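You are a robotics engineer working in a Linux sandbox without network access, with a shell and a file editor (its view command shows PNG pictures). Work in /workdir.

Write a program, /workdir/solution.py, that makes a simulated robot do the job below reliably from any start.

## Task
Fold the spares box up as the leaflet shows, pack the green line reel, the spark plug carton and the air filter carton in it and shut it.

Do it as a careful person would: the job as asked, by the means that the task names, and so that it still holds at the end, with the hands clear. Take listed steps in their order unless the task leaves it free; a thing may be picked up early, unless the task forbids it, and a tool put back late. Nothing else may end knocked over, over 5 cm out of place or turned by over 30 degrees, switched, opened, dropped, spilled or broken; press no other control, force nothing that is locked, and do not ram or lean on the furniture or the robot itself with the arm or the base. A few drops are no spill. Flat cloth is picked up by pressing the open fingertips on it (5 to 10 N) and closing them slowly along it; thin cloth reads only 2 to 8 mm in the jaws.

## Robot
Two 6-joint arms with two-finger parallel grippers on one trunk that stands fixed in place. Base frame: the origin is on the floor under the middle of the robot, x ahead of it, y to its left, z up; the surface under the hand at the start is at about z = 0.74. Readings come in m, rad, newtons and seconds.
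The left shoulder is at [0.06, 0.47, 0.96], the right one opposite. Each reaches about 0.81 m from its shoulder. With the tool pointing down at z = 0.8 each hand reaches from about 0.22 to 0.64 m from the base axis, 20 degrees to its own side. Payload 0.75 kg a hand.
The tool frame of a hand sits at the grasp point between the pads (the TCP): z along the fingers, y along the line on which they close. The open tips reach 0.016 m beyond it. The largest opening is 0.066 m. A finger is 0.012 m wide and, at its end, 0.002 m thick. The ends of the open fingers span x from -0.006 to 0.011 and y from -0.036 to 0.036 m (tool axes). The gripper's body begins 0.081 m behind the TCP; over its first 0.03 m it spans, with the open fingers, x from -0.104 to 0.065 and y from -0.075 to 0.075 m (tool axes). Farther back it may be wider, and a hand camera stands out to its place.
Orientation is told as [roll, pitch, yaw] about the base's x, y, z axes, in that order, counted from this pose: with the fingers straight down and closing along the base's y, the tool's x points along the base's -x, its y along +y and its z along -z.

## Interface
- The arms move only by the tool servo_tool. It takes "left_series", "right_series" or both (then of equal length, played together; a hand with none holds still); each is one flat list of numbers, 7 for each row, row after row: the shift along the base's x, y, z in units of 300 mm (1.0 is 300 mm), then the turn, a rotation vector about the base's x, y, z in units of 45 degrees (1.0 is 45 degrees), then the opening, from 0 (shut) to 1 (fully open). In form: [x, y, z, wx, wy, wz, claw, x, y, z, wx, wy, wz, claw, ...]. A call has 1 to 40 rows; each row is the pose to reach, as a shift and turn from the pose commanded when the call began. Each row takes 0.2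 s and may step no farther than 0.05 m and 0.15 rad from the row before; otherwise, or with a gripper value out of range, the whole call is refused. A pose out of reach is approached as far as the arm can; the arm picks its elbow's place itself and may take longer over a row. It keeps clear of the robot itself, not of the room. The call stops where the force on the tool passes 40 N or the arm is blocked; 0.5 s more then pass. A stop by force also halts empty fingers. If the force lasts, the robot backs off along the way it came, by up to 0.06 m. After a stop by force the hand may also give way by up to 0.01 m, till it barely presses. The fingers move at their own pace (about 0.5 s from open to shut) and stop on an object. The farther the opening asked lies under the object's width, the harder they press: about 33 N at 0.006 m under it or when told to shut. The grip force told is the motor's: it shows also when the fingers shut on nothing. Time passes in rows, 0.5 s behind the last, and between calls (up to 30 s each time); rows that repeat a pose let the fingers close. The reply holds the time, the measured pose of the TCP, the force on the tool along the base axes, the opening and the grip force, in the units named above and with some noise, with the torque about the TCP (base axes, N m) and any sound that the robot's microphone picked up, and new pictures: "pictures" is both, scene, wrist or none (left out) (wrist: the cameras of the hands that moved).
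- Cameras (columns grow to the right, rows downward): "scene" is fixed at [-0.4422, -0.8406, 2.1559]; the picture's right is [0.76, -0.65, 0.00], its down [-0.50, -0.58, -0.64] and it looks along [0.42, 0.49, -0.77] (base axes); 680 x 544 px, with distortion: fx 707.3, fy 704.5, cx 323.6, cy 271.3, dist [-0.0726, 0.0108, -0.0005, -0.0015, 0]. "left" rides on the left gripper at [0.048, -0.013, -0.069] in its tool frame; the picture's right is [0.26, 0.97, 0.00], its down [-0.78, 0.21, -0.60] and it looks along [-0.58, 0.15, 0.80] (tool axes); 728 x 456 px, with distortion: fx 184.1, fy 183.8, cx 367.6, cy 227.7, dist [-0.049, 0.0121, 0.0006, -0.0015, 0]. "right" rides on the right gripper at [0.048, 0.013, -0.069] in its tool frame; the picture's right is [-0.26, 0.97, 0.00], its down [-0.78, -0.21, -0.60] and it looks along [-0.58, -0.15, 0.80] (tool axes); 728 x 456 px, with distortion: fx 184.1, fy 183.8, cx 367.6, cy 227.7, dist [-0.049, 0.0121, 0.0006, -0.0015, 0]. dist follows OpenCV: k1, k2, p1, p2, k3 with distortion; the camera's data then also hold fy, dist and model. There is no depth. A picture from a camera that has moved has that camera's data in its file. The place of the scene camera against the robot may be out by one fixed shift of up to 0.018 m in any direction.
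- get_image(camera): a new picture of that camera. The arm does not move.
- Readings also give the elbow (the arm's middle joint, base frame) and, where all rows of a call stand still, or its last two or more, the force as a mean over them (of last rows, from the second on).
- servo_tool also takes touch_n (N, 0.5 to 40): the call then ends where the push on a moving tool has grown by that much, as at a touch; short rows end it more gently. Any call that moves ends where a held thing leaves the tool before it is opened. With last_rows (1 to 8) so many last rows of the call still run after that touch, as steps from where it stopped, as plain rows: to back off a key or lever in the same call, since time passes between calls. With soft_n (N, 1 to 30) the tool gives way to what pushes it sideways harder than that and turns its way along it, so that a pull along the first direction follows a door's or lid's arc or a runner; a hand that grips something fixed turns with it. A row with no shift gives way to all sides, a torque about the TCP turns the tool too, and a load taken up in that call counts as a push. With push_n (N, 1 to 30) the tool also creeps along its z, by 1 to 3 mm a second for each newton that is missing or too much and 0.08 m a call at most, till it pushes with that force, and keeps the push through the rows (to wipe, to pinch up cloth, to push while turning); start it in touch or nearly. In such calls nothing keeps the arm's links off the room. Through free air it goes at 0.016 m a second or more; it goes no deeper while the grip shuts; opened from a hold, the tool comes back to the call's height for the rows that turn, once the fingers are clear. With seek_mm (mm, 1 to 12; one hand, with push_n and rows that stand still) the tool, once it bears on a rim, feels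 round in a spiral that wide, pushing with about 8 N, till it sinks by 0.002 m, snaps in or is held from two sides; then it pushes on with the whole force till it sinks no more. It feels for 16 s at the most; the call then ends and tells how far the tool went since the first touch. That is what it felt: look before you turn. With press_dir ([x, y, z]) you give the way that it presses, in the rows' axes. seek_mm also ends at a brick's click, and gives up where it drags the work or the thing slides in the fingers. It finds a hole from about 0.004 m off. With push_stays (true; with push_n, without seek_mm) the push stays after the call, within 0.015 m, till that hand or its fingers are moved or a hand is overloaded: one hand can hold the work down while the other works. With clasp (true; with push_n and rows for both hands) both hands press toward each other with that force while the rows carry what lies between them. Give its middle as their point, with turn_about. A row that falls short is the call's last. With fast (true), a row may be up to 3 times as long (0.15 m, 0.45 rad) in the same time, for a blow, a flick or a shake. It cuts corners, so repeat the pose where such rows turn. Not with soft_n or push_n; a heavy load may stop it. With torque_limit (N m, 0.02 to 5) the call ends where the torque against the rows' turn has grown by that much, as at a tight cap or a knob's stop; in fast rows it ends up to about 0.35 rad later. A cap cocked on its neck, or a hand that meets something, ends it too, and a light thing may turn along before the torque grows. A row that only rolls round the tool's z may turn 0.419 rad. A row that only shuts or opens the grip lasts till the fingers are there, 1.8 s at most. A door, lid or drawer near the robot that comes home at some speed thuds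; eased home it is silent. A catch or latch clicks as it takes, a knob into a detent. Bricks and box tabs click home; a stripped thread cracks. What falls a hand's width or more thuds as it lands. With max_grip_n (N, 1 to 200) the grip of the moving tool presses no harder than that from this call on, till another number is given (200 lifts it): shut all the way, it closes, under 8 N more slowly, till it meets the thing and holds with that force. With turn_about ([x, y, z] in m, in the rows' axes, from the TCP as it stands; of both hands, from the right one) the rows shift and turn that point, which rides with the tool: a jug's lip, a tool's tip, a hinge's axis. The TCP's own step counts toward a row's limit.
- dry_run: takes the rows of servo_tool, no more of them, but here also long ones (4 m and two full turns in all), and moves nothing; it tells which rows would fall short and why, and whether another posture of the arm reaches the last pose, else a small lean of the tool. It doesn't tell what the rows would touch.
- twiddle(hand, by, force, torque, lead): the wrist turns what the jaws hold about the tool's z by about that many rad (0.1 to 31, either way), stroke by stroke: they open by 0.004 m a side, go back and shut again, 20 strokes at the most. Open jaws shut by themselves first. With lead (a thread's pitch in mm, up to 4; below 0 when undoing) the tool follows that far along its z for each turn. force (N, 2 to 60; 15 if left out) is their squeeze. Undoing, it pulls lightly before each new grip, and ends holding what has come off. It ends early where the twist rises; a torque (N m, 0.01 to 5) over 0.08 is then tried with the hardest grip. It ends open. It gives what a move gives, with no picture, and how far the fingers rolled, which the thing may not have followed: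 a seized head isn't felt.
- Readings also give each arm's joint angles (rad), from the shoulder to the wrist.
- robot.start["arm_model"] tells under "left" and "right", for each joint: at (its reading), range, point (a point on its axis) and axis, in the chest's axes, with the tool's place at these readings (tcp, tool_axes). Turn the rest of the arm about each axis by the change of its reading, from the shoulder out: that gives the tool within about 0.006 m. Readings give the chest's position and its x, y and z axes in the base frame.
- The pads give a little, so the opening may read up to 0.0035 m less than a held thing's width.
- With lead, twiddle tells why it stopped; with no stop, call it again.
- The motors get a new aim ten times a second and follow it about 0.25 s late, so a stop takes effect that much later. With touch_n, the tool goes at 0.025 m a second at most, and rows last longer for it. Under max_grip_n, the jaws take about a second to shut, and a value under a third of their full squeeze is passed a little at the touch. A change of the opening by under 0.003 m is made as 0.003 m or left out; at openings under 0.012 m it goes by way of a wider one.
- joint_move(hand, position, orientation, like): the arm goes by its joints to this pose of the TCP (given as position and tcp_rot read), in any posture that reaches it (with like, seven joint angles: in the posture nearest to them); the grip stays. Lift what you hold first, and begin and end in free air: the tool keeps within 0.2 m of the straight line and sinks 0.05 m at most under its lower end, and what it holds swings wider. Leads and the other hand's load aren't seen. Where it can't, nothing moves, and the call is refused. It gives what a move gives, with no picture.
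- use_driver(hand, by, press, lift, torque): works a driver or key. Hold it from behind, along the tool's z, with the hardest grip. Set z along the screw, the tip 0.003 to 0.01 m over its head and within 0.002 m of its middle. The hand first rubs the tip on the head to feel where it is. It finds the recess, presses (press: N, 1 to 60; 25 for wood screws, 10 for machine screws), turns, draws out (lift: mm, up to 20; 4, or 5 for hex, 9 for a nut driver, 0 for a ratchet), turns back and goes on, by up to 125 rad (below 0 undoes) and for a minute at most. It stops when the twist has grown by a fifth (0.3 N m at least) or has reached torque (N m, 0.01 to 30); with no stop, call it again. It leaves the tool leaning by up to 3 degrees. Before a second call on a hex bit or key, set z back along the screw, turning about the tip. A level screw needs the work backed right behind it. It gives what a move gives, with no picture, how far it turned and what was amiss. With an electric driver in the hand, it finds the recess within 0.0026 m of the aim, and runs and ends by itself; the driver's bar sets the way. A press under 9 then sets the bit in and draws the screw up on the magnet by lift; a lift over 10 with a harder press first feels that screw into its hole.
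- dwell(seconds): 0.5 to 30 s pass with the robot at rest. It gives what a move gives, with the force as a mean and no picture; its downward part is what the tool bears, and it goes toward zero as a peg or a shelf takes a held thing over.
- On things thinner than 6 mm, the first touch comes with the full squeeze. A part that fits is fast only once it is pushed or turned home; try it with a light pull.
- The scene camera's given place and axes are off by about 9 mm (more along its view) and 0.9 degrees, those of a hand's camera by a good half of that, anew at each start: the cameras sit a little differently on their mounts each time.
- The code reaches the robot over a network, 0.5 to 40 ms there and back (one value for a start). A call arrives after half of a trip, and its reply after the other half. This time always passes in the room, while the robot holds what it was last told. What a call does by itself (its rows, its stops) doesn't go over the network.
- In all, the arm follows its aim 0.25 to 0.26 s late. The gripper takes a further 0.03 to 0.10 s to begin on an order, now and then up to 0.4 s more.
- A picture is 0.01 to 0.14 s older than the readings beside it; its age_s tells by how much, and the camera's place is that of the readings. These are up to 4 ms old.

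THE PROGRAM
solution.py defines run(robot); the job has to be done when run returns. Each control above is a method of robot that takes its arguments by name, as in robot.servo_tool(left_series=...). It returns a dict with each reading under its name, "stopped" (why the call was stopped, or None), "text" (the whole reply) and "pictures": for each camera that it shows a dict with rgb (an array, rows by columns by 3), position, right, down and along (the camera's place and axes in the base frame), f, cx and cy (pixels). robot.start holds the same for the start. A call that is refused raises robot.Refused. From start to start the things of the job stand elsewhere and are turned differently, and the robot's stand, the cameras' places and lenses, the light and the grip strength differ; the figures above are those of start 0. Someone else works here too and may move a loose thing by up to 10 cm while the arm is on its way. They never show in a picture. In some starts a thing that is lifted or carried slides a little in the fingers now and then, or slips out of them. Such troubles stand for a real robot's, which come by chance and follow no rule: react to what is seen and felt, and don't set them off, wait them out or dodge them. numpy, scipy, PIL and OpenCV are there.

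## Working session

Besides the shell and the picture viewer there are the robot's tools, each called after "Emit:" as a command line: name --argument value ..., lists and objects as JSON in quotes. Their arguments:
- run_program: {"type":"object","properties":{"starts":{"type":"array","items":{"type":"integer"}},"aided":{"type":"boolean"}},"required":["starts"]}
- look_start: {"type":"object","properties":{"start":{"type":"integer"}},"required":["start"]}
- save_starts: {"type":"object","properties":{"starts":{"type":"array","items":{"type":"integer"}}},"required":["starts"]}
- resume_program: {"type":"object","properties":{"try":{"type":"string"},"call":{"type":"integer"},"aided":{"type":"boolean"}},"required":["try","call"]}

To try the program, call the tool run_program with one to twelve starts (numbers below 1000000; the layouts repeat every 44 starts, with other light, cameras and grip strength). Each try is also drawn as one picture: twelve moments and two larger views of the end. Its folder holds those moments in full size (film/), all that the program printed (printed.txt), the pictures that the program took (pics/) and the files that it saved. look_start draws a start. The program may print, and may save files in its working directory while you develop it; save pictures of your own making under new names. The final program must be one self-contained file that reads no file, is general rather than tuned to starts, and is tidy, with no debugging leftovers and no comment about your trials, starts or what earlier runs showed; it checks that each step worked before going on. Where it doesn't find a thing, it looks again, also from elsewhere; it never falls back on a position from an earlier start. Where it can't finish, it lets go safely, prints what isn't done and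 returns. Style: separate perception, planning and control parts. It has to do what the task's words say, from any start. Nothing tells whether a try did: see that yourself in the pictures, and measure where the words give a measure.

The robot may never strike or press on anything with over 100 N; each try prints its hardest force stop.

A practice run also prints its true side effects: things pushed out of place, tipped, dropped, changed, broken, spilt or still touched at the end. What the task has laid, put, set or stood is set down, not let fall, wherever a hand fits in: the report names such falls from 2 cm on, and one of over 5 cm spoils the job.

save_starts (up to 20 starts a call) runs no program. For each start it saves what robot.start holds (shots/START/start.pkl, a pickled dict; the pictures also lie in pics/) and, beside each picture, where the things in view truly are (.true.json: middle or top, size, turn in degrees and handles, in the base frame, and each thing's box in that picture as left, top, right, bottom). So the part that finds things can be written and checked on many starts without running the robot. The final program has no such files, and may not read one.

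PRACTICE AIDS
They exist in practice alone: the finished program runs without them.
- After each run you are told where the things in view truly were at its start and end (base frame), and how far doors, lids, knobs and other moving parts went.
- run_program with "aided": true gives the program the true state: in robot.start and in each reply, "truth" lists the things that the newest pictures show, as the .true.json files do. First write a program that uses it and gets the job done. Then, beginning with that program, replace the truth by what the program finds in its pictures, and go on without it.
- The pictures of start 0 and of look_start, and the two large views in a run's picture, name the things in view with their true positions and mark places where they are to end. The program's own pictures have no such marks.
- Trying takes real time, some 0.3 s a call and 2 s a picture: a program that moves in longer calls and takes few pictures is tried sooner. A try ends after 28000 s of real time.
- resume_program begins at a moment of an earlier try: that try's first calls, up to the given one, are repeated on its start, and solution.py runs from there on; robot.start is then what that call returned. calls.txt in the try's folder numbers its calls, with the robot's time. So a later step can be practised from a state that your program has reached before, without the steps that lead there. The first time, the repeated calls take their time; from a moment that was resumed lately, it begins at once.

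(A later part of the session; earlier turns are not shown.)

```bash
cd /workdir; cat x/base2.py x/ops2.py
```

```text
import pickle
np.set_printoptions(precision=1,suppress=True,linewidth=200)
def rpy(r=0,p=0,y=0): return Rotation.from_euler('xyz',[r,p,y],degrees=True).as_matrix()@TOOL_DOWN
TIP=vec(.0042,0,.016)
class Rig:
    told={}; say=False; strict=True
    def __init__(s,robot,start=None,run=None):
        s.snaps={}
        s.r=robot; s.last=robot.start; s.n=0; s.log=[]; s.data=[]
        s0=robot.start if start is None else pickle.load(open('/workdir/shots/%d/start.pkl'%start,'rb'))
        s.s0=s0; s.arm={h:Arm(h,s0) for h in('left','right')}
        s.E={h:np.eye(4) for h in s.arm}; s.ang={}; s.mount={}; s.box=None
        for h,a in s.arm.items():
            v=View(s0['pictures'][h]); s.mount[h],q=fit_mount(v,inverse(a.pose)@v.pose,.066)
            if q<.8: print('mount',h,q)
        s.update()
        if run:
            S=pickle.load(open('/workdir/runs/%s/snaps.pkl'%run,'rb')); t=min(S,key=lambda t:abs(t-robot.start['t'])); print('resumed',t,robot.start['t'])
            s.E,s.box,s.ang,s.tb,arms=pickle.loads(S[t]); s.told=dict(s.ang)
            for h in s.arm: s.arm[h].__dict__.update(arms[h])
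            return
        r=robot.start if 'left_position' in robot.start else robot.dwell(seconds=.5)
        for h,a in s.arm.items():
            a.read(r); a.command,a.aim,a.opening=a.pose.copy(),a.q.copy(),min(a.width,.066)
        for h in s.arm:
            s.took(robot.joint_move(hand=h,position=r[h+'_position'],orientation=r[h+'_tcp_rot'],like=r[h+'_joint angles']))
        s.update()
    def __getstate__(s): return {k:v for k,v in s.__dict__.items() if k not in('r','log')}
    def update(s):
        for x in s.last.get('truth') or []:
            if x['name']=='spares box': s.box=frame(rot([0,0,np.radians(x['yaw']-180)]),[*x['centre'][:2],.7414]); s.tb=x
            if 'now' in x:
                n=x['name'][11:]; sg=1 if n.startswith('left') else -1 if n.startswith('right') else 0
                n={'front wall':'front','wall top':'top','inner wall':'inner','back wall':'back','lid flap':'flap','lid wing':'wing'}.get(n.split(' ',1)[1] if sg else n,n.split(' ',1)[1] if sg else n)
                s.ang[(n,sg) if sg else n]=x['now']
        T={x['name'][11:]:x for x in s.last.get('truth') or []}
        if 'lid' in T and 'back wall' not in T:
            c=apply(inverse(s.box),T['lid']['centre']); s.ang['back']=float(min(range(-5,100),key=lambda b:np.linalg.norm(apply(panel_frames({'back':b,'lid':s.ang['lid']})['lid'],vec(0,-.183,0))-c)))
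    def took(s,r):
        s.last=r; s.n+=1
        for a in s.arm.values(): a.read(r)
        if r.get('pictures'): s.log.append((s.n,r)); s.update()
        if 'heard' in r.get('text',''): print('   SOUND',s.n,r.get('heard'))
        return r
    def true(s,h): return s.arm[h].pose@s.E[h]
    def inbox(s,h): return inverse(s.box)@s.true(h)
    def P(s,p,R,w=0,finger=0):
        """pose (world) with finger tip at box point p (mm); R in box axes"""
        R=s.box[:3,:3]@R
        return frame(R,apply(s.box,vec(*p)*MM)-R@(TIP+vec(0,finger*w*MM/2,0))),w*MM
    def go(s,left=None,right=None,step=0.03,turn=0.11,pics='none',free=False,**kw):
        rows={}; s.snap()
        for h,way in(('left',left),('right',right)):
            if way is None: continue
            a=s.arm[h]; T=a.kin.forward(a.aim); w=a.opening; q=a.aim; Q=[];W=[]
            for T2,w2 in way:
                T2=T if T2 is None else T2@inverse(s.E[h]); w2=w if w2 is None else w2
                d,r=gap(T,T2); n=max(1,int(np.ceil(d/step)),int(np.ceil(r/turn)))
                if r>.8:
                    q0=q; q1=a.kin.posture(T2,q)[0]; n=max(n,int(np.ceil((np.abs(q1-q0)[5]+.5*np.abs(q1-q0)[:5].max())/turn)))
                for i in range(1,n+1):
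                    Ti=between(T,T2,i/n)
                    if r>.8: Ti[:3,:3]=a.kin.forward(q0+(q1-q0)*i/n)[:3,:3]
                    q,miss=a.kin.solve(Ti,q)
                    if miss>.005 and i==n: print('   IK miss',h,round(miss,3))
                    Q.append(q); W.append(w+(w2-w)*i/n)
                T,w=T2,w2
            rows[h]=a.rows(Q,W)
        n=max(len(r) for r in rows.values())
        for r in rows.values(): r+= [r[-1]]*(n-len(r))
        S=lambda h,i: arm_spheres(s.arm[h].kin,rows[h][i][2] if h in rows else s.arm[h].q,rows[h][i][1] if h in rows else s.arm[h].width)
        c=min(clearance(S('left',i),S('right',i)) for i in range(n))
        if c<.012: print('   NEAR',s.n+1,'%.0f'%(c*1000))
        for k in range(0,n,40):
            args={}
            for h,r in rows.items():
                C=s.arm[h].command
                args[h+'_series']=[float(x) for T,w,_,_ in r[k:k+40] for x in(*((T[:3,3]-C[:3,3])/0.3),*(rotvec(T[:3,:3]@C[:3,:3].T)/(np.pi/4)),np.clip(w/FULL_OPENING,0,1))]
            before={h:s.arm[h].q.copy() for h in rows}
            s.took(s.r.servo_tool(pictures=pics if k+40>=n else 'none',**args,**kw))
            st=s.last['stopped']
            for l in s.last['text'].split('\n'):
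                if 'out of reach' in l:
                    print('   REACH',s.n,l[l.find(':')+1:][:110])
                    if s.strict: s.save(); raise SystemExit
            for h,r in rows.items():
                a=s.arm[h]; r=r[k:k+40]; C=a.command
                if st:
                    i=min(len(r),int(st.split('row ')[1].split()[0].strip(':,')))-1
                    a.opening,a.heading=r[i][1],r[i][3]; a.aim=a.q.copy()
                    if 'measured one' in st: a.command=a.pose.copy()
                    else:
                        A0=r[i-1][0] if i else C; B=r[i][0]; d=B[:3,3]-A0[:3,3]
                        a.command=between(A0,B,(a.pose[:3,3]-A0[:3,3])@d/max(d@d,1e-9))
                else:
                    a.command,a.opening,a.aim,a.heading=r[-1]
                    if free: a.learn_sag(before[h])
                    s.data.append((s.n,h,a.command.copy(),a.q.copy(),a.force.copy(),np.array(s.last[h+'_ft_torque']),a.heading.copy(),a.aim.copy()))
            if st:
                if 'as much as was asked' not in st: print('   STOP',s.n,st[:110])
                break
        return s.last
    def settle(s,h,T,w=None,pics='none',n=2):
        a=s.arm[h]; s.go(**{h:[(T,w)]},free=True)
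        for i in range(n):
            d,r=gap(s.true(h),T)
            if d<.0008 and r<.008: break
            a.rebase(); s.go(**{h:[(T,w)]},free=True)
    def pic(s,c):
        r=s.r.get_image(camera=c); s.n+=1; s.log.append((s.n,r)); l=s.last; s.last=r; s.update(); s.last=l; return r['pictures'][c]
    def calib(s,h):
        v=View(s.pic(h)); a=s.arm[h]; mount=s.mount[h]
        def E(x): return s.E[h]@frame(rot(x[3:]*.04),x[:3]*.008)
        f=fit_box(v,lambda x:(inverse(a.pose@E(x)@mount)@s.box,s.ang),6)
        if not f or f['support']<25: print('   no calib',s.n); return
        s.E[h]=E(f['x']); s.say and print(s.n,'calib',h,s.E[h][:3,3]*1000,np.degrees(rotvec(s.E[h][:3,:3])),f['support'],'%.2f'%f['rms'])
    def show(s,h,tag=''):
        a=s.arm[h]; T=s.inbox(h); t=[apply(T,TIP+vec(0,f*a.width/2,0))*1000 for f in(1,-1)]
        print(s.n,tag,h[0],'tips',t[0],t[1] if a.width>.002 else '','err',s.box[:3,:3].T@(a.pose-a.kin.forward(a.aim))[:3,3]*1000,'F',s.box[:3,:3].T@a.force)
    def angles(s,tag=''):
        print('  ',s.n,tag,'box',s.tb['centre'],s.tb['yaw'],s.tb['tilt'],' '.join('%s=%.0f'%(k if isinstance(k,str) else k[0]+'+-'[k[1]<0],v) for k,v in s.ang.items() if abs(v)>1.6 and abs(v-s.told.get(k,0))>.9)); s.told=dict(s.ang)
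    def snap(s): s.snaps[s.last.get('t')]=pickle.dumps((s.E,s.box,s.ang,s.tb,{h:{k:v for k,v in a.__dict__.items() if k!='kin'} for h,a in s.arm.items()}))
    def save(s,name=None):
        s.snap(); pickle.dump(s.snaps,open('snaps.pkl','wb'))
        pickle.dump(s.log,open('log.pkl','wb')); pickle.dump(s.data,open('data.pkl','wb'))
def lean(az,th,yaw=0):
    a=np.radians(az); return rot(vec(-np.sin(a),np.cos(a),0)*np.radians(th))@rpy(0,0,yaw)
def tilt(R,d,t): return rot(vec(-d[1],d[0],0)*np.radians(t))@R
def sync(g,h):
    a=g.arm[h]; a.aim=a.q.copy(); C=a.kin.forward(a.q+a.sag+a.SLACK*a.heading)
    g.took(g.r.joint_move(hand=h,position=list(C[:3,3]),orientation=list(Rotation.from_matrix(C[:3,:3]@TOOL_DOWN).as_euler('xyz')),like=g.last[h+'_joint angles'])); a.command=C; a.aim=a.q.copy()
def release(g,h,dz=.07,w=None):
    a=g.arm[h]; w=a.opening if w is None else w; n=int(np.ceil(dz/.025))
    g.took(g.r.servo_tool(**{h+'_series':[x for i in range(1,n+1) for x in(0,0,dz*i/n/.3,0,0,0,w/.066)]},pictures='none')); q=a.q; a.opening=w
    up=np.linalg.solve(a.kin.jacobian(q)[1],vec(0,0,1,0,0,0)); a.heading=np.sign(up); sync(g,h)
STIFF=vec(90,330,230,50,120,10)
def give(g,h,F):
    a=g.arm[h]; J=a.kin.jacobian(a.q)[1]; Jt=J[:3]+np.cross(J[3:].T,a.pose[:3,:3]@TIP).T
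    return Jt@((Jt.T@vec(*F))/STIFF)
def toward(g,h,p,extra=0,yaw=None,least=0,flip=False):
    """box-axes rotation leaning toward the shoulder as much as reach needs"""
    s=vec(.06,.47 if h=='left' else -.47)-apply(g.box,vec(*p,0)*MM)[:2]; r=np.linalg.norm(s)
    az=np.degrees(np.arctan2(*(g.box[:2,:2].T@s)[::-1])); th=max(least,np.degrees(np.arcsin(max(0,r-.585)/.223)))+extra
    return lean(az,th,az-180*(not flip) if yaw is None else yaw)
def anchor(g,h,p,R,w=50,N=22,cal=True,z=1.35,side=(0,0)):
    g.go(**{h:[g.P((*p,80),R,w)]},free=True)
    if cal: g.calib(h)
    g.go(**{h:[g.P((*p,z+10),R,w)]},free=True); g.go(**{h:[g.P((*p,z-2),R,w)]},step=.005); F=g.box[:3,:3]@vec(*side,-N); d=unit(give(g,h,F))
    g.go(**{h:[g.P((*p,z-2),R,w)]*4},push_n=float(min(30,F@d)),push_stays=True,press_dir=list(d)); g.show(h,'anchor')
def drag(g,target,pl=(0,95),pr=(0,-150)):
    b0=g.box; Rl=toward(g,'left',pl,least=15); Rr=toward(g,'right',pr,least=10,yaw=0); H={'left':(pl,Rl),'right':(pr,Rr)}; off={}
    g.go(**{h:[g.P((*p,70),R,0)] for h,(p,R) in H.items()},free=True)
    for h in H: g.calib(h)
    g.go(**{h:[g.P((*p,10),R,0)] for h,(p,R) in H.items()},free=True)
    def at(h,b):
        p,R=H[h]; T=g.P((*p,1.35),R,0)[0]; T[:3,3]+=apply(b,vec(*p,0)*MM)-apply(g.box,vec(*p,0)*MM)+give(g,h,(0,0,-9)); return T,0
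    g.go(**{h:[at(h,b0)] for h in H},step=.005); [g.show(h) for h in H]
    g.go(**{h:[at(h,between(b0,target,s)) for s in np.linspace(0,1,9)[1:]] for h in H},pics='wrist'); aim=target
    for i in range(3):
        d,r=gap(g.box,target); g.angles()
        if d<.005 and r<.03: break
        aim=target@inverse(g.box)@aim; g.go(**{h:[at(h,aim)] for h in H},pics='wrist',step=.008)
    for h in H: release(g,h)

def fold(g,h,name,hinge,d,L,R0,R1=None,shift=(0,0),F=13,peaks=(175,),w=66,w1=30,tries=4,hold=0,lift_only=False):
    hinge,d,shift=vec(*hinge),vec(*d),vec(*shift); f=-1 if (R0[:2,1]@d)>0 else 1; R1=R0 if R1 is None else R1; r=L-9
    def P(x,z,F=0,N=0,s=0):
        T,ww=g.P((*(hinge+shift*s-d*x),z),between(frame(R0),frame(R1),s)[:3,:3],w+(w1-w)*s,f); T[:3,3]+=give(g,h,g.box[:3,:3]@vec(*d*F,-N)); return T,ww
    g.go(**{h:[P(L,60)]},free=True)
    for k in range(tries):
        g.calib(h); a0=np.radians(max(0,g.ang[name])); c,z0=L*np.cos(a0)+1.35*np.sin(a0),L*np.sin(a0); print('   before %.0f'%g.ang[name])
        g.settle(h,*P(c+5,8+z0))
        if z0>6:
            if lift_only: return
            break
        g.go(**{h:[P(c+4,-4.5)]},step=.004); zt=max(-4.,apply(g.inbox(h),TIP+vec(0,f*w*MM/2,0))[2]*1000); Fk=F+3*k
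        g.go(**{h:[P(c-2,zt-1,3)]*3+[P(c-4,zt,Fk,4)]*3},step=.008); x=(apply(g.inbox(h),TIP+vec(0,f*w*MM/2,0))[:2]*1000-hinge)@-d; print('   zt %.1f x-c %.1f'%(zt,x-c),g.arm[h].force)
        g.go(**{h:[P(L*np.cos(a)-4,L*np.sin(a)-z0+zt,Fk) for a in np.arange(a0+.07,.95,.07)]},step=.008)
        g.go(**{h:[P(L+4,L*.75+3),P(L+4,55)]},step=.015,free=False)
    else: g.save(); raise SystemExit
    low=max(z0-12,0); way=[P(c+5,low),P(c,low,2)]
    way+=[P(L*np.cos(a),min(r,L*np.sin(a)-z0+low),5) for a in np.arange(a0,1.5,.14)]+[P(1.35,r,4)]
    g.go(**{h:way},step=.008); last=90
    for peak in peaks:
        g.go(**{h:[P(r*np.cos(a)+1.35*np.sin(a),r*np.sin(a)-1.35*np.cos(a),5*np.sin(a),-6*np.cos(a),min(1,(np.degrees(a)-90)/40)) for a in np.radians(np.arange(peak,last,-10)[::-1])]},step=.008,pics='wrist'); g.show(h,'p%d'%peak); g.angles(); last=peak
    for k in range(int(np.ceil(hold/30))): g.r.dwell(seconds=min(30,hold))
    g.go(**{h:[P(-r*.8,r*.6,s=1),P(-r*.4,r,s=1),P(-r*.2,L+10,s=1),P(-r*.2,80,s=1)]},pics='wrist'); g.angles('set')

def stance(g,h,p,least=15,t=0,d=(1,0),yaw=None):
    """closing along box x, leaning to own side as much as reach needs"""
    sg=1 if h=='left' else -1
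    for th in range(least,50,2):
        R=tilt(tilt(rpy(0,0,90*sg if yaw is None else yaw),(0,sg),th),d,t); w=apply(g.box,vec(*p,0)*MM-R[:,2]*.223)
        if np.hypot(w[0]-.06,w[1]-.47*sg)<.585: break
    return R
def item(g,name):
    return [x for n,r in [(0,g.s0)]+[(0,g.r.start)]+g.log for x in r.get('truth') or [] if x['name']==name][-1]
def W(p,R,w): return frame(R,vec(*p)-R@TIP),w*MM
def carry(g,name,to,yaw_to,z_to=.74,lean_to=0,over=.05):
    h='left'; t=item(g,name); x,y,_=t['centre']; size=t['size'][1]*1000; yaw=-90 if 'reel' in name else (t['yaw']+170)%180-170
    R=rpy(0,0,yaw); g.go(left=[W((x,y,.83),R,66)],free=True); g.calib(h); t=item(g,name); x,y,_=t['centre']
    g.settle(h,*W((x,y,.775),R,66)); g.go(left=[W((x,y,.747),R,66)],step=.008)
    g.arm[h].opening=0; g.go(left=[(None,0)]*6,max_grip_n=7); w=g.arm[h].width*1000; z=apply(g.true(h),TIP)[2]-.74
    R2=tilt(rpy(0,0,yaw_to),(0,1),lean_to)
    g.go(left=[W((x,y,.74+z+over),R,0),W((*to,.74+z+over),R2,0)],free=True); g.settle(h,*W((*to,z_to+z+.012),R2,0)); g.go(left=[W((*to,z_to+z-.002),R2,0)],step=.005)
    g.arm[h].opening=(w+14)*MM; g.go(left=[(None,min(.066,(w+14)*MM))]*3+[W((*to,.83),R2,min(66,w+14))],max_grip_n=200,pics='wrist'); t=item(g,name); print('  ',name,'w %.1f z %.1f'%(w,z*1000),t['centre'],t['yaw'],t['tilt'])
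def away(g,h): 
    sg=1 if h=='left' else -1; g.go(**{h:[W((.36,.17*sg,.85),tilt(rpy(0,0,90*sg),(0,sg),15),66)]})
def job(g,name,hinge,d,L,spot,peak,shift=(0,0),t=-12,least=8,h='right',R=None,**kw):
    o='left' if h=='right' else 'right'; d=vec(*d); e=vec(*hinge)-d*L
    R=stance(g,h,e+d*33,least,t,d) if R is None else R
    away(g,o); g.go(**{h:[g.P((*(e+d*20),85),R,66)]},free=True)
    anchor(g,o,spot,stance(g,o,spot,18),w=60,N=26,side=-5*d)
    fold(g,h,name,hinge,d,L,R,shift=shift,peaks=(peak,),hold=5,**kw); release(g,o)
def trial(g,h,name,hinge,d,L,R0,F,N=3,stages=(10,20,35),w=66):
    hinge,d=vec(*hinge),vec(*d); f=-1 if (R0[:2,1]@d)>0 else 1
    def P(x,z,F=0,N=0):
        T,ww=g.P((*(hinge-d*x),z),R0,w,f); T[:3,3]+=give(g,h,g.box[:3,:3]@vec(*d*F,-N)); return T,ww
    def look(tag):
        b=g.box; E=g.E[h]; g.calib(h); g.show(h,'%s a=%.1f lid %.1f'%(tag,g.ang[name],g.ang['lid'])); g.E[h]=E; g.box=b
    g.go(**{h:[P(L,60)]},free=True); g.calib(h); a0=np.radians(max(0,g.ang[name])); c,z0=L*np.cos(a0)+1.35*np.sin(a0),L*np.sin(a0)
    g.settle(h,*P(c+4,8+z0)); g.go(**{h:[P(c+4,-1.3,0,N)]},step=.004); look('down'); print(give(g,h,vec(*d*F,0))*1000,give(g,h,(0,0,-N))*1000)
    g.go(**{h:[P(c,-1.3,2,N)]},step=.008); look('touch'); g.go(**{h:[P(c,-1.3,F,N)]},step=.008); look('in'); last=np.degrees(a0)
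    for top in stages:
        if top<last+2: continue
        g.go(**{h:[P(L*np.cos(a),L*np.sin(a)-z0-1.3,F) for a in np.radians(np.arange(top,last,-4)[::-1])]}); last=top; look('a%d'%top)
        if g.ang[name]<top-14: break
    g.go(**{h:[P(L+8,L*np.sin(np.radians(last))+5)]},step=.015); g.go(**{h:[P(L+8,60)]},pics='wrist'); g.angles('set')


def ear(g,h,end,s,peaks,r=33,hold=4,high=25,side=84):
    """end=+1 front, -1 back"""
    name=('front ear' if end>0 else 'back ear',s); a=g.arm[h]; turn=s*end; az=-50 if h=='left' else 50
    yaw=min((-270,-90,90,270),key=lambda y:abs(y+turn*75-az)); R0=rot(vec(0,s*np.pi/2,0))@rpy(0,0,yaw)
    def P(e,w=0,up=0,side=side):
        F=panel_frames({('side',s):side,name:e})[name]; p=apply(F,vec(s*(81.5+high),end*(68.3+r),0)*MM)*1000
        for b in sorted(range(-30,31,1),key=abs):
            T,ww=g.P(p+UP*up,F[:3,:3]@R0@rot(vec(0,np.radians(b),0)),w); c=T[:3,3]-.207*T[:3,2]
            if np.hypot(c[0]-.06,c[1]-(.47 if h=='left' else -.47))<.57: break
        return T,ww
    g.go(**{h:[P(0,40,55)]},free=True); g.calib(h); e0=g.ang[name]; g.settle(h,*P(e0,30,0,g.ang['side',s])); a.opening=0
    g.go(**{h:[(None,0)]*3},max_grip_n=200); last=e0
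    for peak in peaks:
        b=g.box; g.go(**{h:[P(e) for e in np.arange(peak,last,-7)[::-1]]},turn=.14,pics='wrist'); g.show(h); g.angles('e%d w %.1f'%(peak,a.width*1000)); last=peak
    g.r.dwell(seconds=hold); g.go(**{h:[P(e) for e in np.arange(peak,85,-7)]+[P(85,25)]*3+[P(85,25,55)]},turn=.14,pics='wrist'); g.angles('set')

def lift_front(g,h,F=13,top=1.15):
    d=vec(0,-1); R=tilt(rpy(0,0,0),d,-12); f=-1 if (R[:2,1]@d)>0 else 1; w=66
    def P(v,z,F=0,N=0):
        T,ww=g.P((0,v,z),R,w,f); T[:3,3]+=give(g,h,g.box[:3,:3]@vec(*d*F,-N)); return T,ww
    g.go(**{h:[P(165,60)]},free=True); L=45
    for k in range(4):
        g.calib(h); _,c,z0=apply(panel_frames(g.ang)['inner'],vec(0,.165,0))*1000; a0=np.arcsin(np.clip(z0/L,0,1)); g.angles('edge %.1f %.1f'%(c,z0))
        if z0>7: return c,z0
        g.settle(h,*P(c+5,8+z0))
        g.go(**{h:[P(c+4,-4.5)]},step=.004); zt=max(-4.,apply(g.inbox(h),TIP+vec(0,f*w*MM/2,0))[2]*1000); Fk=F+3*k
        g.go(**{h:[P(c-2,zt-1,3)]*3+[P(c-4,zt,Fk,4)]*3},step=.008); g.show(h,'pre')
        g.go(**{h:[P(120+L*np.cos(a)-4,L*np.sin(a)-z0+zt,Fk) for a in np.arange(a0+.07,top,.07)]},step=.008,pics='wrist'); g.angles('top')
        g.go(**{h:[P(169,L*.85+3),P(169,60)]},step=.015)
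    g.save(); raise SystemExit
def roll(g,h,c,z0):
    def P(v,z,lean,w=0): return g.P((0,v,z),tilt(rpy(0,0,0),(0,1),lean),w,-1)
    g.go(**{h:[P(c+10,50,30)]},free=True); low=max(0,z0-12); g.settle(h,*P(c+6,low+1,30))
    way=[P(c-8,low+1,30)]+[P(71.6+r*np.cos(a),r*np.sin(a),30-12*a/1.57) for a,r in zip(np.linspace(.15,1.57,10),np.linspace(78,72,10))]
    g.go(**{h:way},step=.01,pics='wrist'); g.show(h); g.angles('up')
    def Q(phi,r,lean,out):
        v,z=68+r*np.cos(np.radians(phi)),45+r*np.sin(np.radians(phi)); return P(v,z,lean,max(0,(out-v)/np.cos(np.radians(lean))))
    for way in([Q(100,28,18,0),Q(115,30,18,70),Q(130,31,18,78),Q(145,32,18,82)],[Q(160,33,18,83),Q(175,33,17,83),Q(190,33,15,81)],[Q(205,33,12,79),Q(220,33,8,77),Q(235,33,4,76)],[Q(248,33,0,75),Q(256,33,0,74)]):
        g.go(**{h:way},step=.006,pics='wrist'); g.show(h); g.angles()
    g.arm[h].opening=0; g.go(**{h:[(None,0)]*6},max_grip_n=20,pics='wrist'); g.show(h); g.angles('squeezed')
    g.go(**{h:[(None,.03)]*3+[g.P((0,68,80),rpy(0,0,0),30)]},max_grip_n=200,pics='wrist'); g.angles('set')


def roll2(g,h,first,u=40,lx=15):
    def R(lean): return tilt(tilt(rpy(0,0,0),(1,0),lx),(0,1),lean)
    def P(v,z,lean,out=0,F=0):
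        T,w=g.P((u,v,z),R(lean),np.clip((out-v)/np.cos(np.radians(lean)),0,64),-1); T[:3,3]+=give(g,h,(0,0,-F)); return T,w
    if not first: g.go(**{h:[P(105,85,30,150)]},free=True); g.calib(h)
    g.go(**{h:[P(92,58,30,140),P(68,60,30,120),P(57,58,30,109),P(48,55,30,82),P(43,48,30,77),P(41,40,30,75,2),P(44,32,28,74,3),P(51,25,25,74,4)]},step=.006,pics='wrist'); g.show(h); g.angles()
    def O(lean,F,z=16,w=9):
        T,w=g.P((u,73,z),R(lean),w,1); T[:3,3]+=give(g,h,(0,0,-F)); return T,0
    g.arm[h].opening=0
    g.go(**{h:[O(25,5,w=18)]*2+[O(15,8,w=13),O(5,10),O(0,8)]},pics='wrist',turn=.05); g.show(h); g.angles('w %.1f'%(g.arm[h].width*1000))
def ridge(g,h,u=-55,Fs=(10,18,26,32,38)):
    R=tilt(stance(g,h,(u,66),15),(-1,0),8)
    g.go(**{h:[g.P((u,60,85),R,50)]},free=True); g.calib(h); g.settle(h,*g.P((u,66,55),R,0))
    for F in Fs:
        T,w=g.P((u,66,47),R,0); T[:3,3]+=give(g,h,g.box[:3,:3]@vec(0,-.1*F,-F)); g.go(**{h:[(T,w)]*4},step=.006,pics='wrist'); g.show(h); g.angles('F%d'%F)
        if g.last['stopped']: break
def ridge_anchor(g,h='left',side=-6,N=18):
    R=tilt(rpy(0,0,90),(0,1),38); anchor(g,h,(0,68),R,w=50,N=N,z=48,side=(0,side))
def lid_flick(g,h='right',F=8,top=55):
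    d=vec(0,1); R=tilt(rpy(0,0,0),d,-20); f=-1 if (R[:2,1]@d)>0 else 1; w=66; L=134.3
    def P(x,z,F=0,N=0):
        T,ww=g.P((0,-116.5-x,z),R,w,f); T[:3,3]+=give(g,h,g.box[:3,:3]@vec(*d*F,-N)); return T,ww
    g.go(**{h:[P(L+5,65)]},free=True); g.calib(h); g.settle(h,*P(L+6,8))
    g.go(**{h:[P(L+5,-4.5)]},step=.004); zt=max(-4.,apply(g.inbox(h),TIP+vec(0,f*w*MM/2,0))[2]*1000)
    g.go(**{h:[P(L-2,zt-1,3)]*3+[P(L-4,zt,F,4)]*3},step=.008); g.show(h,'pre')
    g.go(**{h:[P(L*np.cos(a)-4,L*np.sin(a)+zt,F*(1-.5*a)) for a in np.radians(np.arange(4,top+1,4))]},step=.012,pics='wrist'); g.angles('top'); g.r.dwell(seconds=2)
    g.go(**{h:[P(L*np.cos(a)+3,L*np.sin(a)-4) for a in np.radians([top-10,top-20,top-30])]+[P(L+10,50),P(L+25,90)]},step=.02,pics='wrist'); g.angles('set')
def lid_point(g,back,lid,s,lean,off=0,F=(0,0),h='right'):
    p=apply(panel_frames({'back':back,'lid':lid})['lid'],vec(0,-116.5-s,-1.35-off)*MM)*1000
    T,w=g.P(p,tilt(rpy(0,0,0),(0,-1),lean),0); T[:3,3]+=give(g,h,g.box[:3,:3]@vec(0,F[0],-F[1])); return T,w
def lid_sweep(g,h='right'):
    b,l=g.ang['back'],g.ang['lid']; P=lambda *a,**k: lid_point(g,*a,**k)
    g.go(**{h:[P(b,l,160,35,-20),P(b,l,155,35,20)]},free=True); g.calib(h); way=[P(b,l,122,35,18)]
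    for k in np.linspace(0,1,8)[1:]: way.append(P(b+(50-b)*k,l+(40-l)*k,122-8*k,35-5*k,max(0,18-30*k)))
    g.go(**{h:way},step=.015,pics='wrist'); g.show(h); g.angles()
    for b,l,s,lean in((70,43,110,25),(85,48,108,20),(90,60,108,18)):
        g.go(**{h:[P(b,l,s,lean,F=(1,1))]},step=.012,pics='wrist'); g.show(h); g.angles()
def back_up(g,h='right'):
    P=lambda *a,**k: lid_point(g,*a,**k)
    def B(b,r,lean,F=0,Fr=0):
        a=np.radians(b); T,w=g.P(apply(panel_frames({'back':b})['back'],vec(0,-71.6-r,-2.5)*MM)*1000,tilt(rpy(0,0,0),(0,-1),lean),0)
        T[:3,3]+=give(g,h,g.box[:3,:3]@vec(0,F*np.sin(a)+Fr*np.cos(a),F*np.cos(a)-Fr*np.sin(a))); return T,w
    b,l=g.ang['back'],g.ang['lid']; g.go(**{h:[P(b,l,160,35,-20),P(b,l,155,45,20)]},free=True)
    g.go(right=[P(0,22,120,45,14),P(0,35,115,45,6),P(0,50,110,45),P(8,58,100,48)],step=.015,pics='wrist'); g.show(h); g.angles()
    g.go(right=[P(12,63,60,48),P(12,66,25,48)],step=.012,pics='wrist'); g.show(h); g.angles()
    g.go(right=[P(14,66,3,48),B(14,43,48,0,3)],step=.006,pics='wrist'); g.show(h); g.angles()
    for bs in((22,30,38,46),(54,62,70),(78,86,92)):
        g.go(right=[B(b,41,48-max(0,b-40)*.25,1+b/20,4*(1-b/90)) for b in bs],step=.008,pics='wrist'); g.show(h); g.angles()
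    g.r.dwell(seconds=4); g.go(right=[B(b,38,40) for b in(80,65,50,40)]+[(g.P((0,-140,45),tilt(rpy(0,0,0),(0,-1),40),0))],step=.012,pics='wrist'); g.angles('set')

def lid_up(g,h='right'):
    P=lambda *a,**k: lid_point(g,*a,**k); fl=g.ang['flap']
    def Q(l,off=0,F=0,d=8,lean=42):
        M=panel_frames({'lid':l,'flap':fl})['flap']; T,w=g.P(apply(M,vec(0,-249.5-d,-1.35-off)*MM)*1000,tilt(rpy(0,0,0),(0,-1),lean),0)
        T[:3,3]+=give(g,h,g.box[:3,:3]@M[:3,2]*F); return T,w
    def B(b,r,lean,F=0,Fr=0):
        a=np.radians(b); T,w=g.P(apply(panel_frames({'back':b})['back'],vec(0,-71.6-r,-2.5)*MM)*1000,tilt(rpy(0,0,0),(0,-1),lean),0)
        T[:3,3]+=give(g,h,g.box[:3,:3]@vec(0,F*np.sin(a)+Fr*np.cos(a),F*np.cos(a)-Fr*np.sin(a))); return T,w
    R=tilt(rpy(0,0,0),(0,-1),42); g.go(right=[g.P((0,-275,70),R,30)],free=True); g.calib(h); g.settle(h,*g.P((0,-275,7),R,0))
    g.go(right=[Q(0),Q(0,F=3)]+[Q(l,F=3) for l in range(4,25,5)],step=.008,pics='wrist'); g.show(h); g.angles()
    g.go(right=[Q(l,F=2,lean=45) for l in range(29,50,5)]+[P(0,50,125,45),P(8,58,100,48)],step=.012,pics='wrist'); g.show(h); g.angles()
    g.go(right=[P(12,63,60,48),P(12,66,25,48)],step=.012)
    g.go(right=[P(14,66,3,48),B(14,43,48,0,3)],step=.006,pics='wrist'); g.show(h); g.angles()
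    g.go(right=[B(b,41,48-max(0,b-40)*.25,1+b/20,4*(1-b/90)) for b in(22,30,38,46,54,62,70,78,86,92)],step=.008,pics='wrist'); g.show(h); g.angles()
    g.r.dwell(seconds=4); g.go(right=[B(b,38,40) for b in(80,65,50,40)]+[(g.P((0,-140,45),tilt(rpy(0,0,0),(0,-1),40),0))],step=.012,pics='wrist'); g.angles('set')
def lid_grip(g,h='right',top=58):
    fl=g.ang['flap']
    def Q(l,w=0,d=14,rel=0,fl=fl):
        M=panel_frames({'lid':l,'flap':fl})['flap']; return g.P(apply(M,vec(0,-249.5-d,0)*MM)*1000,tilt(rpy(0,0,0),(0,1),l+fl-90),w)
    g.go(right=[Q(0,40,85)],free=True); g.calib(h); g.settle(h,*Q(0,22)); g.arm[h].opening=0; g.go(right=[(None,0)]*3,max_grip_n=200)
    g.go(right=[Q(l,fl=fl-l*.25) for l in np.linspace(0,top,13)[1:]],step=.015,pics='wrist'); g.show(h); g.angles('top'); g.r.dwell(seconds=2)
    g.go(right=[Q(l) for l in(48,38,28)]+[Q(28,24)]*2+[Q(28,24,60)],step=.02,pics='wrist'); g.angles('set')
```

```bash
cd /workdir; for f in 14 15 16 17 18 19 20 21; do echo "## e$f"; cat x/e$f.py; done; cat mk.sh lib.py tools.py; cat t15.py
```

```text
## e14
def run(robot):
    g=Rig(robot,8)
    g.go(left=[W((.42,.1,.86),rpy(0,0,-90),66)],pics='wrist'); g.calib('left'); carry(g,'air filter carton',(.42,.29),-90)
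    drag(g,frame(np.eye(3),(.38,.0,.7414)))
    job(g,('wing',1),(77,-175),(-1,0),38,(-30,-145),175,shift=(0,-35))
    job(g,('wing',-1),(-77,-175),(1,0),38,(10,-145),175,shift=(0,-35),t=-8)
    job(g,'flap',(0,-249.5),(0,1),36.8,(0,-135),180,R=tilt(rpy(0,0,0),(0,1),-20))
    job(g,('side',1),(81.5,-50),(-1,0),45.5,(-50,-25),152,shift=(0,-5),least=12)
    job(g,('side',-1),(-81.5,-10),(1,0),45.5,(30,15),152,shift=(0,-45),t=-8,least=15)
    g.pic('scene'); g.save()
## e15
def run(robot):
    g=Rig(robot,8); g.pic('left'); release(g,'right'); g.told=dict(g.ang)
    away(g,'left'); anchor(g,'right',(0,-45),stance(g,'right',(0,-45),25),w=60,N=20)
    for s in(1,-1): ear(g,'left',1,s,(70,150))
    g.pic('scene'); g.save()
## e16
def run(robot):
    g=Rig(robot,8); g.pic('left'); release(g,'right'); g.told=dict(g.ang); h='left'
    anchor(g,'right',(0,-50),stance(g,'right',(0,-50),28),w=60,N=20,side=(0,0))
    roll2(g,'left',False); g.go(left=[(None,0)]*2,max_grip_n=10); release(g,'right',.09)
    ridge(g,'right'); release(g,'right',.04); g.pic('left'); g.angles('off')
    g.go(left=[(None,.03)]*3,max_grip_n=200); release(g,'left'); g.pic('left'); g.angles('set')
    g.save()
## e17
def run(robot):
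  g=Rig(robot,8,'053_start8'); h='right'
  try:
    for s in(1,-1):
        away(g,'right'); anchor(g,'left',(-25*s,13),stance(g,'left',(0,15),25),w=40,N=20); ear(g,'right',-1,s,(168,),r=42,high=30,side=89); release(g,'left')
    ridge_anchor(g); lid_flick(g); back_up(g); g.pic('scene')
  finally: g.save()
## e18
def run(robot):
  g=Rig(robot,8,'057_start8'); h='right'
  try:
    release(g,'left',.04); R=tilt(rpy(0,0,90),(0,1),35)
    g.go(left=[g.P((0,95,80),R,50)],free=True); g.calib('left'); g.settle('left',*g.P((0,84,35),R,50)); g.go(left=[g.P((0,76,35),R,50)],step=.004)
    P=lambda *a,**k: lid_point(g,*a,**k); s=13
    g.settle(h,*P(49,40,s,48,8))
    for way in([P(49,40,s,48),P(55,42,s,48,F=(1,0)),P(62,44,s,48,F=(2,0))],[P(70,47,s,47,F=(3,0)),P(78,50,s,46,F=(3,0))],[P(85,53,s,45,F=(4,1)),P(91,56,s,44,F=(5,1))],[P(91,72,s,41,F=(5,3))],[P(91,90,s,38,F=(5,6))],[P(91,90,s,36,F=(4,10))]):
        g.go(right=way,step=.004,pics='wrist'); g.show(h); g.angles()
    if g.ang['lid']<75: return
    g.go(left=[g.P((0,85,40),R,50),g.P((0,85,75),R,50),g.P((0,55,70),R,50)],pics='wrist'); g.angles('left off')
    for F in(3,10,20):
        P,w=g.P((0,54,48),R,50); P[:3,3]+=give(g,'left',(0,0,-F)); g.go(left=[(P,w)]*3,step=.004,pics='wrist'); g.show('left'); g.angles('F%d'%F)
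    release(g,'right',.05); g.pic('right'); g.angles('right off'); release(g,'left',.07); g.pic('left'); g.angles('left off'); robot.dwell(seconds=5); g.pic('scene'); g.angles('end')
  finally: g.save()
## e19
def run(robot):
  g=Rig(robot,8,'053_start8'); h='right'
  try:
    away(g,'right'); R=tilt(rpy(0,0,0),(0,-1),12); g.go(right=[g.P((0,-235,80),R,40)],free=True); anchor(g,'left',(0,-135),stance(g,'left',(0,-135),18),w=60,N=22,side=(0,4)); g.calib(h)
    A=lambda a,r=27: g.P((0,-249.5-r*np.cos(np.radians(a)),r*np.sin(np.radians(a))),R,0)
    for low in(55,35,15):
        a0=g.ang['flap']; g.go(right=[g.P((0,-225,60),R,0),A(a0+35)]+[A(a) for a in np.arange(a0+20,low-1,-10)],step=.01,pics='wrist'); g.angles('low'); robot.dwell(seconds=3)
        g.go(right=[A(a) for a in np.arange(low,125,15)]+[g.P((0,-235,70),R,0)],pics='wrist'); g.angles('set')
        if g.ang['flap']<74: break
    release(g,'left')
    for s in(1,-1):
        away(g,'right'); anchor(g,'left',(-25*s,13),stance(g,'left',(0,15),25),w=40,N=20); ear(g,'right',-1,s,(168,),r=42,high=30,side=89); release(g,'left')
    ridge_anchor(g); lid_flick(g); back_up(g); release(g,'left',.04)
    anchor(g,'left',(0,64.5),tilt(rpy(0,0,90),(0,1),31),w=50,N=14,z=48.5,side=(0,-2))
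    P=lambda *a,**k: lid_point(g,*a,**k); s=13
    g.settle(h,*P(49,40,s,48,8))
    for way in([P(49,40,s,48),P(55,42,s,48,F=(1,0)),P(62,44,s,48,F=(2,0)),P(70,47,s,47,F=(2,0)),P(78,50,s,46,F=(2,0))],[P(85,53,s,45,F=(2,1)),P(91,60,s,44,F=(2,2))],[P(91,75,s,41,F=(2,6))],[P(91,75,35,41,F=(4,5))],[P(91,76,60,41,F=(4,5))],[P(91,78,85,41,F=(4,6))],[P(91,82,85,41,F=(4,9))]):
        g.go(right=way,step=.005,pics='wrist'); g.show(h); g.angles()
    g.pic('left'); g.pic('scene')
  finally: g.save()
## e20
def run(robot):
  g=Rig(robot,8,'060_start8'); h='right'
  try:
    anchor(g,'left',(0,64.5),tilt(rpy(0,0,90),(0,1),31),w=50,N=17,z=48.5,side=(0,-4))
    lid_grip(g); back_up(g)
    if g.ang['back']<35: return
    P=lambda *a,**k: lid_point(g,*a,**k); s=13; b,l=g.ang['back'],g.ang['lid']
    g.go(right=[P(b,l,s,48,25)]); g.calib(h); g.settle(h,*P(b,l,s,48,8))
    for way in([P(b,l,s,48),P(55,42,s,48,F=(1,0)),P(62,44,s,48,F=(2,0)),P(70,47,s,47,F=(2,0)),P(78,50,s,46,F=(2,0))],[P(85,53,s,45,F=(2,1)),P(91,60,s,44,F=(2,2))],[P(91,75,s,41,F=(2,6))],[P(91,75,35,41,F=(4,5))],[P(91,76,60,41,F=(4,5))],[P(91,78,85,41,F=(4,6))],[P(91,82,85,41,F=(4,9))]):
        g.go(right=way,step=.005,pics='wrist'); g.show(h); g.angles()
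    g.pic('left'); g.pic('scene')
  finally: g.save()
## e21
def run(robot):
  g=Rig(robot,8,'062_start8'); h='right'
  try:
    release(g,'left',.04); Lp=lambda v,z,lean,w=0: g.P((0,v,z),tilt(rpy(0,0,0),(0,1),lean),w,1)
    g.go(left=[Lp(110,70,45,40)],free=True); g.calib('left'); g.settle('left',*Lp(82,40,52,16)); g.go(left=[Lp(72.5,40,52,16)],step=.004); g.show('left')
    P=lambda *a,**k: lid_point(g,*a,**k); s=40; b,l=g.ang['back'],g.ang['lid']
    def look(tag): g.pic('left'); g.angles(tag)
    g.go(right=[P(b,l,s,48,25)]); g.settle(h,*P(b,l,s,48,8))
    for way in([P(b,l,s,48),P(55,41,s,48,F=(1,0)),P(62,42,s,48,F=(1,0)),P(70,45,s,47,F=(2,0)),P(78,48,s,46,F=(2,0))],[P(85,51,s,45,F=(2,0)),P(91,57,s,44,F=(2,0))]):
        g.go(right=way,step=.005); g.show(h); look('')
    g.go(left=[Lp(72.5,40,40,16.5),Lp(72.5,40,30,17)],turn=.05,pics='wrist'); g.show('left'); g.angles('in')
    for l,N in((72,3),(82,8),(82,16)):
        g.go(right=[P(91,l,s,41,F=(3,N))]*2,step=.005); g.show(h); look('N%d'%N)
        if g.ang['lid']>78: break
    g.go(left=[Lp(82,46,40,17),Lp(95,60,40,17)],step=.006,pics='wrist'); g.angles('left off')
    g.go(right=[P(91,91,s,39,F=(3,12))]*2,step=.005); look('down')
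    if g.ang['lid']>85:
      g.go(left=[Lp(80,75,30),Lp(52,70,30)]); T,w=Lp(52,48,30); T[:3,3]+=give(g,'left',(0,0,-12)); g.go(left=[(T,w)]*3,step=.005,pics='wrist'); g.show('left'); g.angles('press')
    release(g,'right',.09); g.pic('right'); g.angles('right off'); release(g,'left',.09); look('left off'); robot.dwell(seconds=10); g.pic('scene'); g.angles('end')
  finally: g.save()
#!/bin/bash
cd /workdir; cat src/geom.py src/percep.py src/kin.py src/arm.py src/body.py x/base2.py "$@" > solution.py; python3 -m py_compile solution.py
import sys
for f in ['src/geom.py','src/percep.py','src/kin.py','src/arm.py','src/body.py','x/base2.py','x/ops2.py']: exec(open('/workdir/'+f).read())
import cv2, numpy as np, json, glob, pickle
def grid(ims, cols, scale=1.0):
    h=max(i.shape[0] for i in ims); w=max(i.shape[1] for i in ims)
    rows=(len(ims)+cols-1)//cols
    out=np.zeros((rows*h,cols*w,3),np.uint8)
    for k,i in enumerate(ims):
        if i.ndim==2: i=cv2.cvtColor(i,cv2.COLOR_GRAY2BGR)
        out[(k//cols)*h:(k//cols)*h+i.shape[0],(k%cols)*w:(k%cols)*w+i.shape[1]]=i
    if scale!=1: out=cv2.resize(out,None,fx=scale,fy=scale,interpolation=cv2.INTER_AREA if scale<1 else cv2.INTER_CUBIC)
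    return out
def project(cam,P):
    P=np.asarray(P,float); Rm=np.array([cam['right'],cam['down'],cam['along']],float)
    q=(P-np.array(cam['position']))@Rm.T
    x=q[...,0]/q[...,2]; y=q[...,1]/q[...,2]; k1,k2,p1,p2,k3=cam['dist']; r=x*x+y*y
    s=1+k1*r+k2*r*r+k3*r**3
    return np.stack([cam['f']*(x*s+2*p1*x*y+p2*(r+2*x*x))+cam['cx'],cam['fy']*(y*s+p1*(r+2*y*y)+2*p2*x*y)+cam['cy']],-1)
def truth(i):
    th={}
    for c in ['scene','left','right']:
        for t in json.load(open(f'shots/{i}/pics/000_{c}.true.json'))['things']: th[t['name']]=t
    return th
def start(i): return pickle.load(open(f'shots/{i}/start.pkl','rb'))
def lastrun(k=-1): return sorted(glob.glob('runs/*'))[k]
def sheet(cam,ns=None,run=None,crop=None,cols=4,scale=1,gamma=.75,flip=True):
    L=pickle.load(open((run or lastrun())+'/log.pkl','rb')); ims=[]
    for n,r in L:
        if cam in r['pictures'] and (ns is None or n in ns):
            im=r['pictures'][cam]['rgb'][...,::-1]
            if cam!='scene' and flip: im=im[::-1,::-1]
            if crop: im=im[crop[1]:crop[3],crop[0]:crop[2]]
            im=cv2.resize((255*(im/255.)**gamma).astype(np.uint8),None,fx=scale,fy=scale,interpolation=cv2.INTER_CUBIC if scale>1 else cv2.INTER_AREA)
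            cv2.putText(im,str(n),(4,18),0,.6,(0,0,255),2); ims.append(im)
    return grid(ims,min(cols,len(ims)))
def stack(*a):
    w=max(i.shape[1] for i in a); cv2.imwrite('v/a.png',np.vstack([np.pad(i,((0,0),(0,w-i.shape[1]),(0,0))) for i in a]))
exec(open('lib.py').read())
import tools,glob
from scipy.optimize import least_squares
class R: pass
s0=tools.start(8); A={h:Arm(h,s0) for h in('left','right')}; nom={};mount={}
for h,a in A.items():
    v=View(s0['pictures'][h]); nom[h]=inverse(a.pose)@v.pose; mount[h],q=fit_mount(v,nom[h],.066)
g=Rig.__new__(Rig); g.ang={}; D={'left':[],'right':[]}
for run in ['041','044','045','046','048','049','053','057','060','062','064']:
    try: L=pickle.load(open('runs/%s_start8/log.pkl'%run,'rb'))
    except Exception as e: continue
    try:
        S=pickle.load(open('runs/%s_start8/snaps.pkl'%run,'rb')); g.ang=pickle.loads(S[min(S,key=lambda t:t or 0)])[2]
    except Exception: pass
    for n,r in L:
        g.last=r; g.update()
        if 't' in r: continue
        for h in A:
            if h not in r['pictures']: continue
            v=View(r['pictures'][h]); T=v.pose@inverse(nom[h])
            if T[2,3]<.80: continue
            E=lambda x: frame(rot(x[3:]*.04),x[:3]*.008)
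            f=fit_box(v,lambda x:(inverse(T@E(x)@mount[h])@g.box,g.ang),6,(32,24,16,10,6,4,3,2))
            if not f or f['support']<80: continue
            q=A[h].kin.posture(T,A[h].q)[0]; D[h].append((run,n,q,T,T@E(f['x']),f['support']))
pickle.dump(D,open('/tmp/D.pkl','wb'))
for h in D:
    kin=A[h].kin
    def res(x,kind):
        out=[]
        for run,n,q,T,Tt,s in D[h]:
            P=kin.forward(q+x[:6]) if kind else T@frame(rot(x[3:6]),x[:3])
            if kind==2: P=P@frame(rot(x[9:12]),x[6:9])
            out.append(np.r_[(apply(P,TIP)-apply(Tt,TIP))*1000,np.degrees(rotvec(P[:3,:3]@Tt[:3,:3].T))])
        return np.array(out)
    for kind in(0,1,2):
        r=least_squares(lambda x:np.r_[(res(x,kind)*[1,1,1,2,2,2]).ravel(),x*5],np.zeros(12),loss='soft_l1',f_scale=2)
        print(h,len(D[h]),kind,np.round(r.x*1000),'rms',res(r.x,kind).std(0),'med',np.median(np.abs(res(r.x,kind)),0))
        if kind==1:
            for d,e in list(zip(D[h],res(r.x,1)))[::2]: print('   ',d[0],d[1],np.round(np.degrees(d[2])),e,d[5])
```

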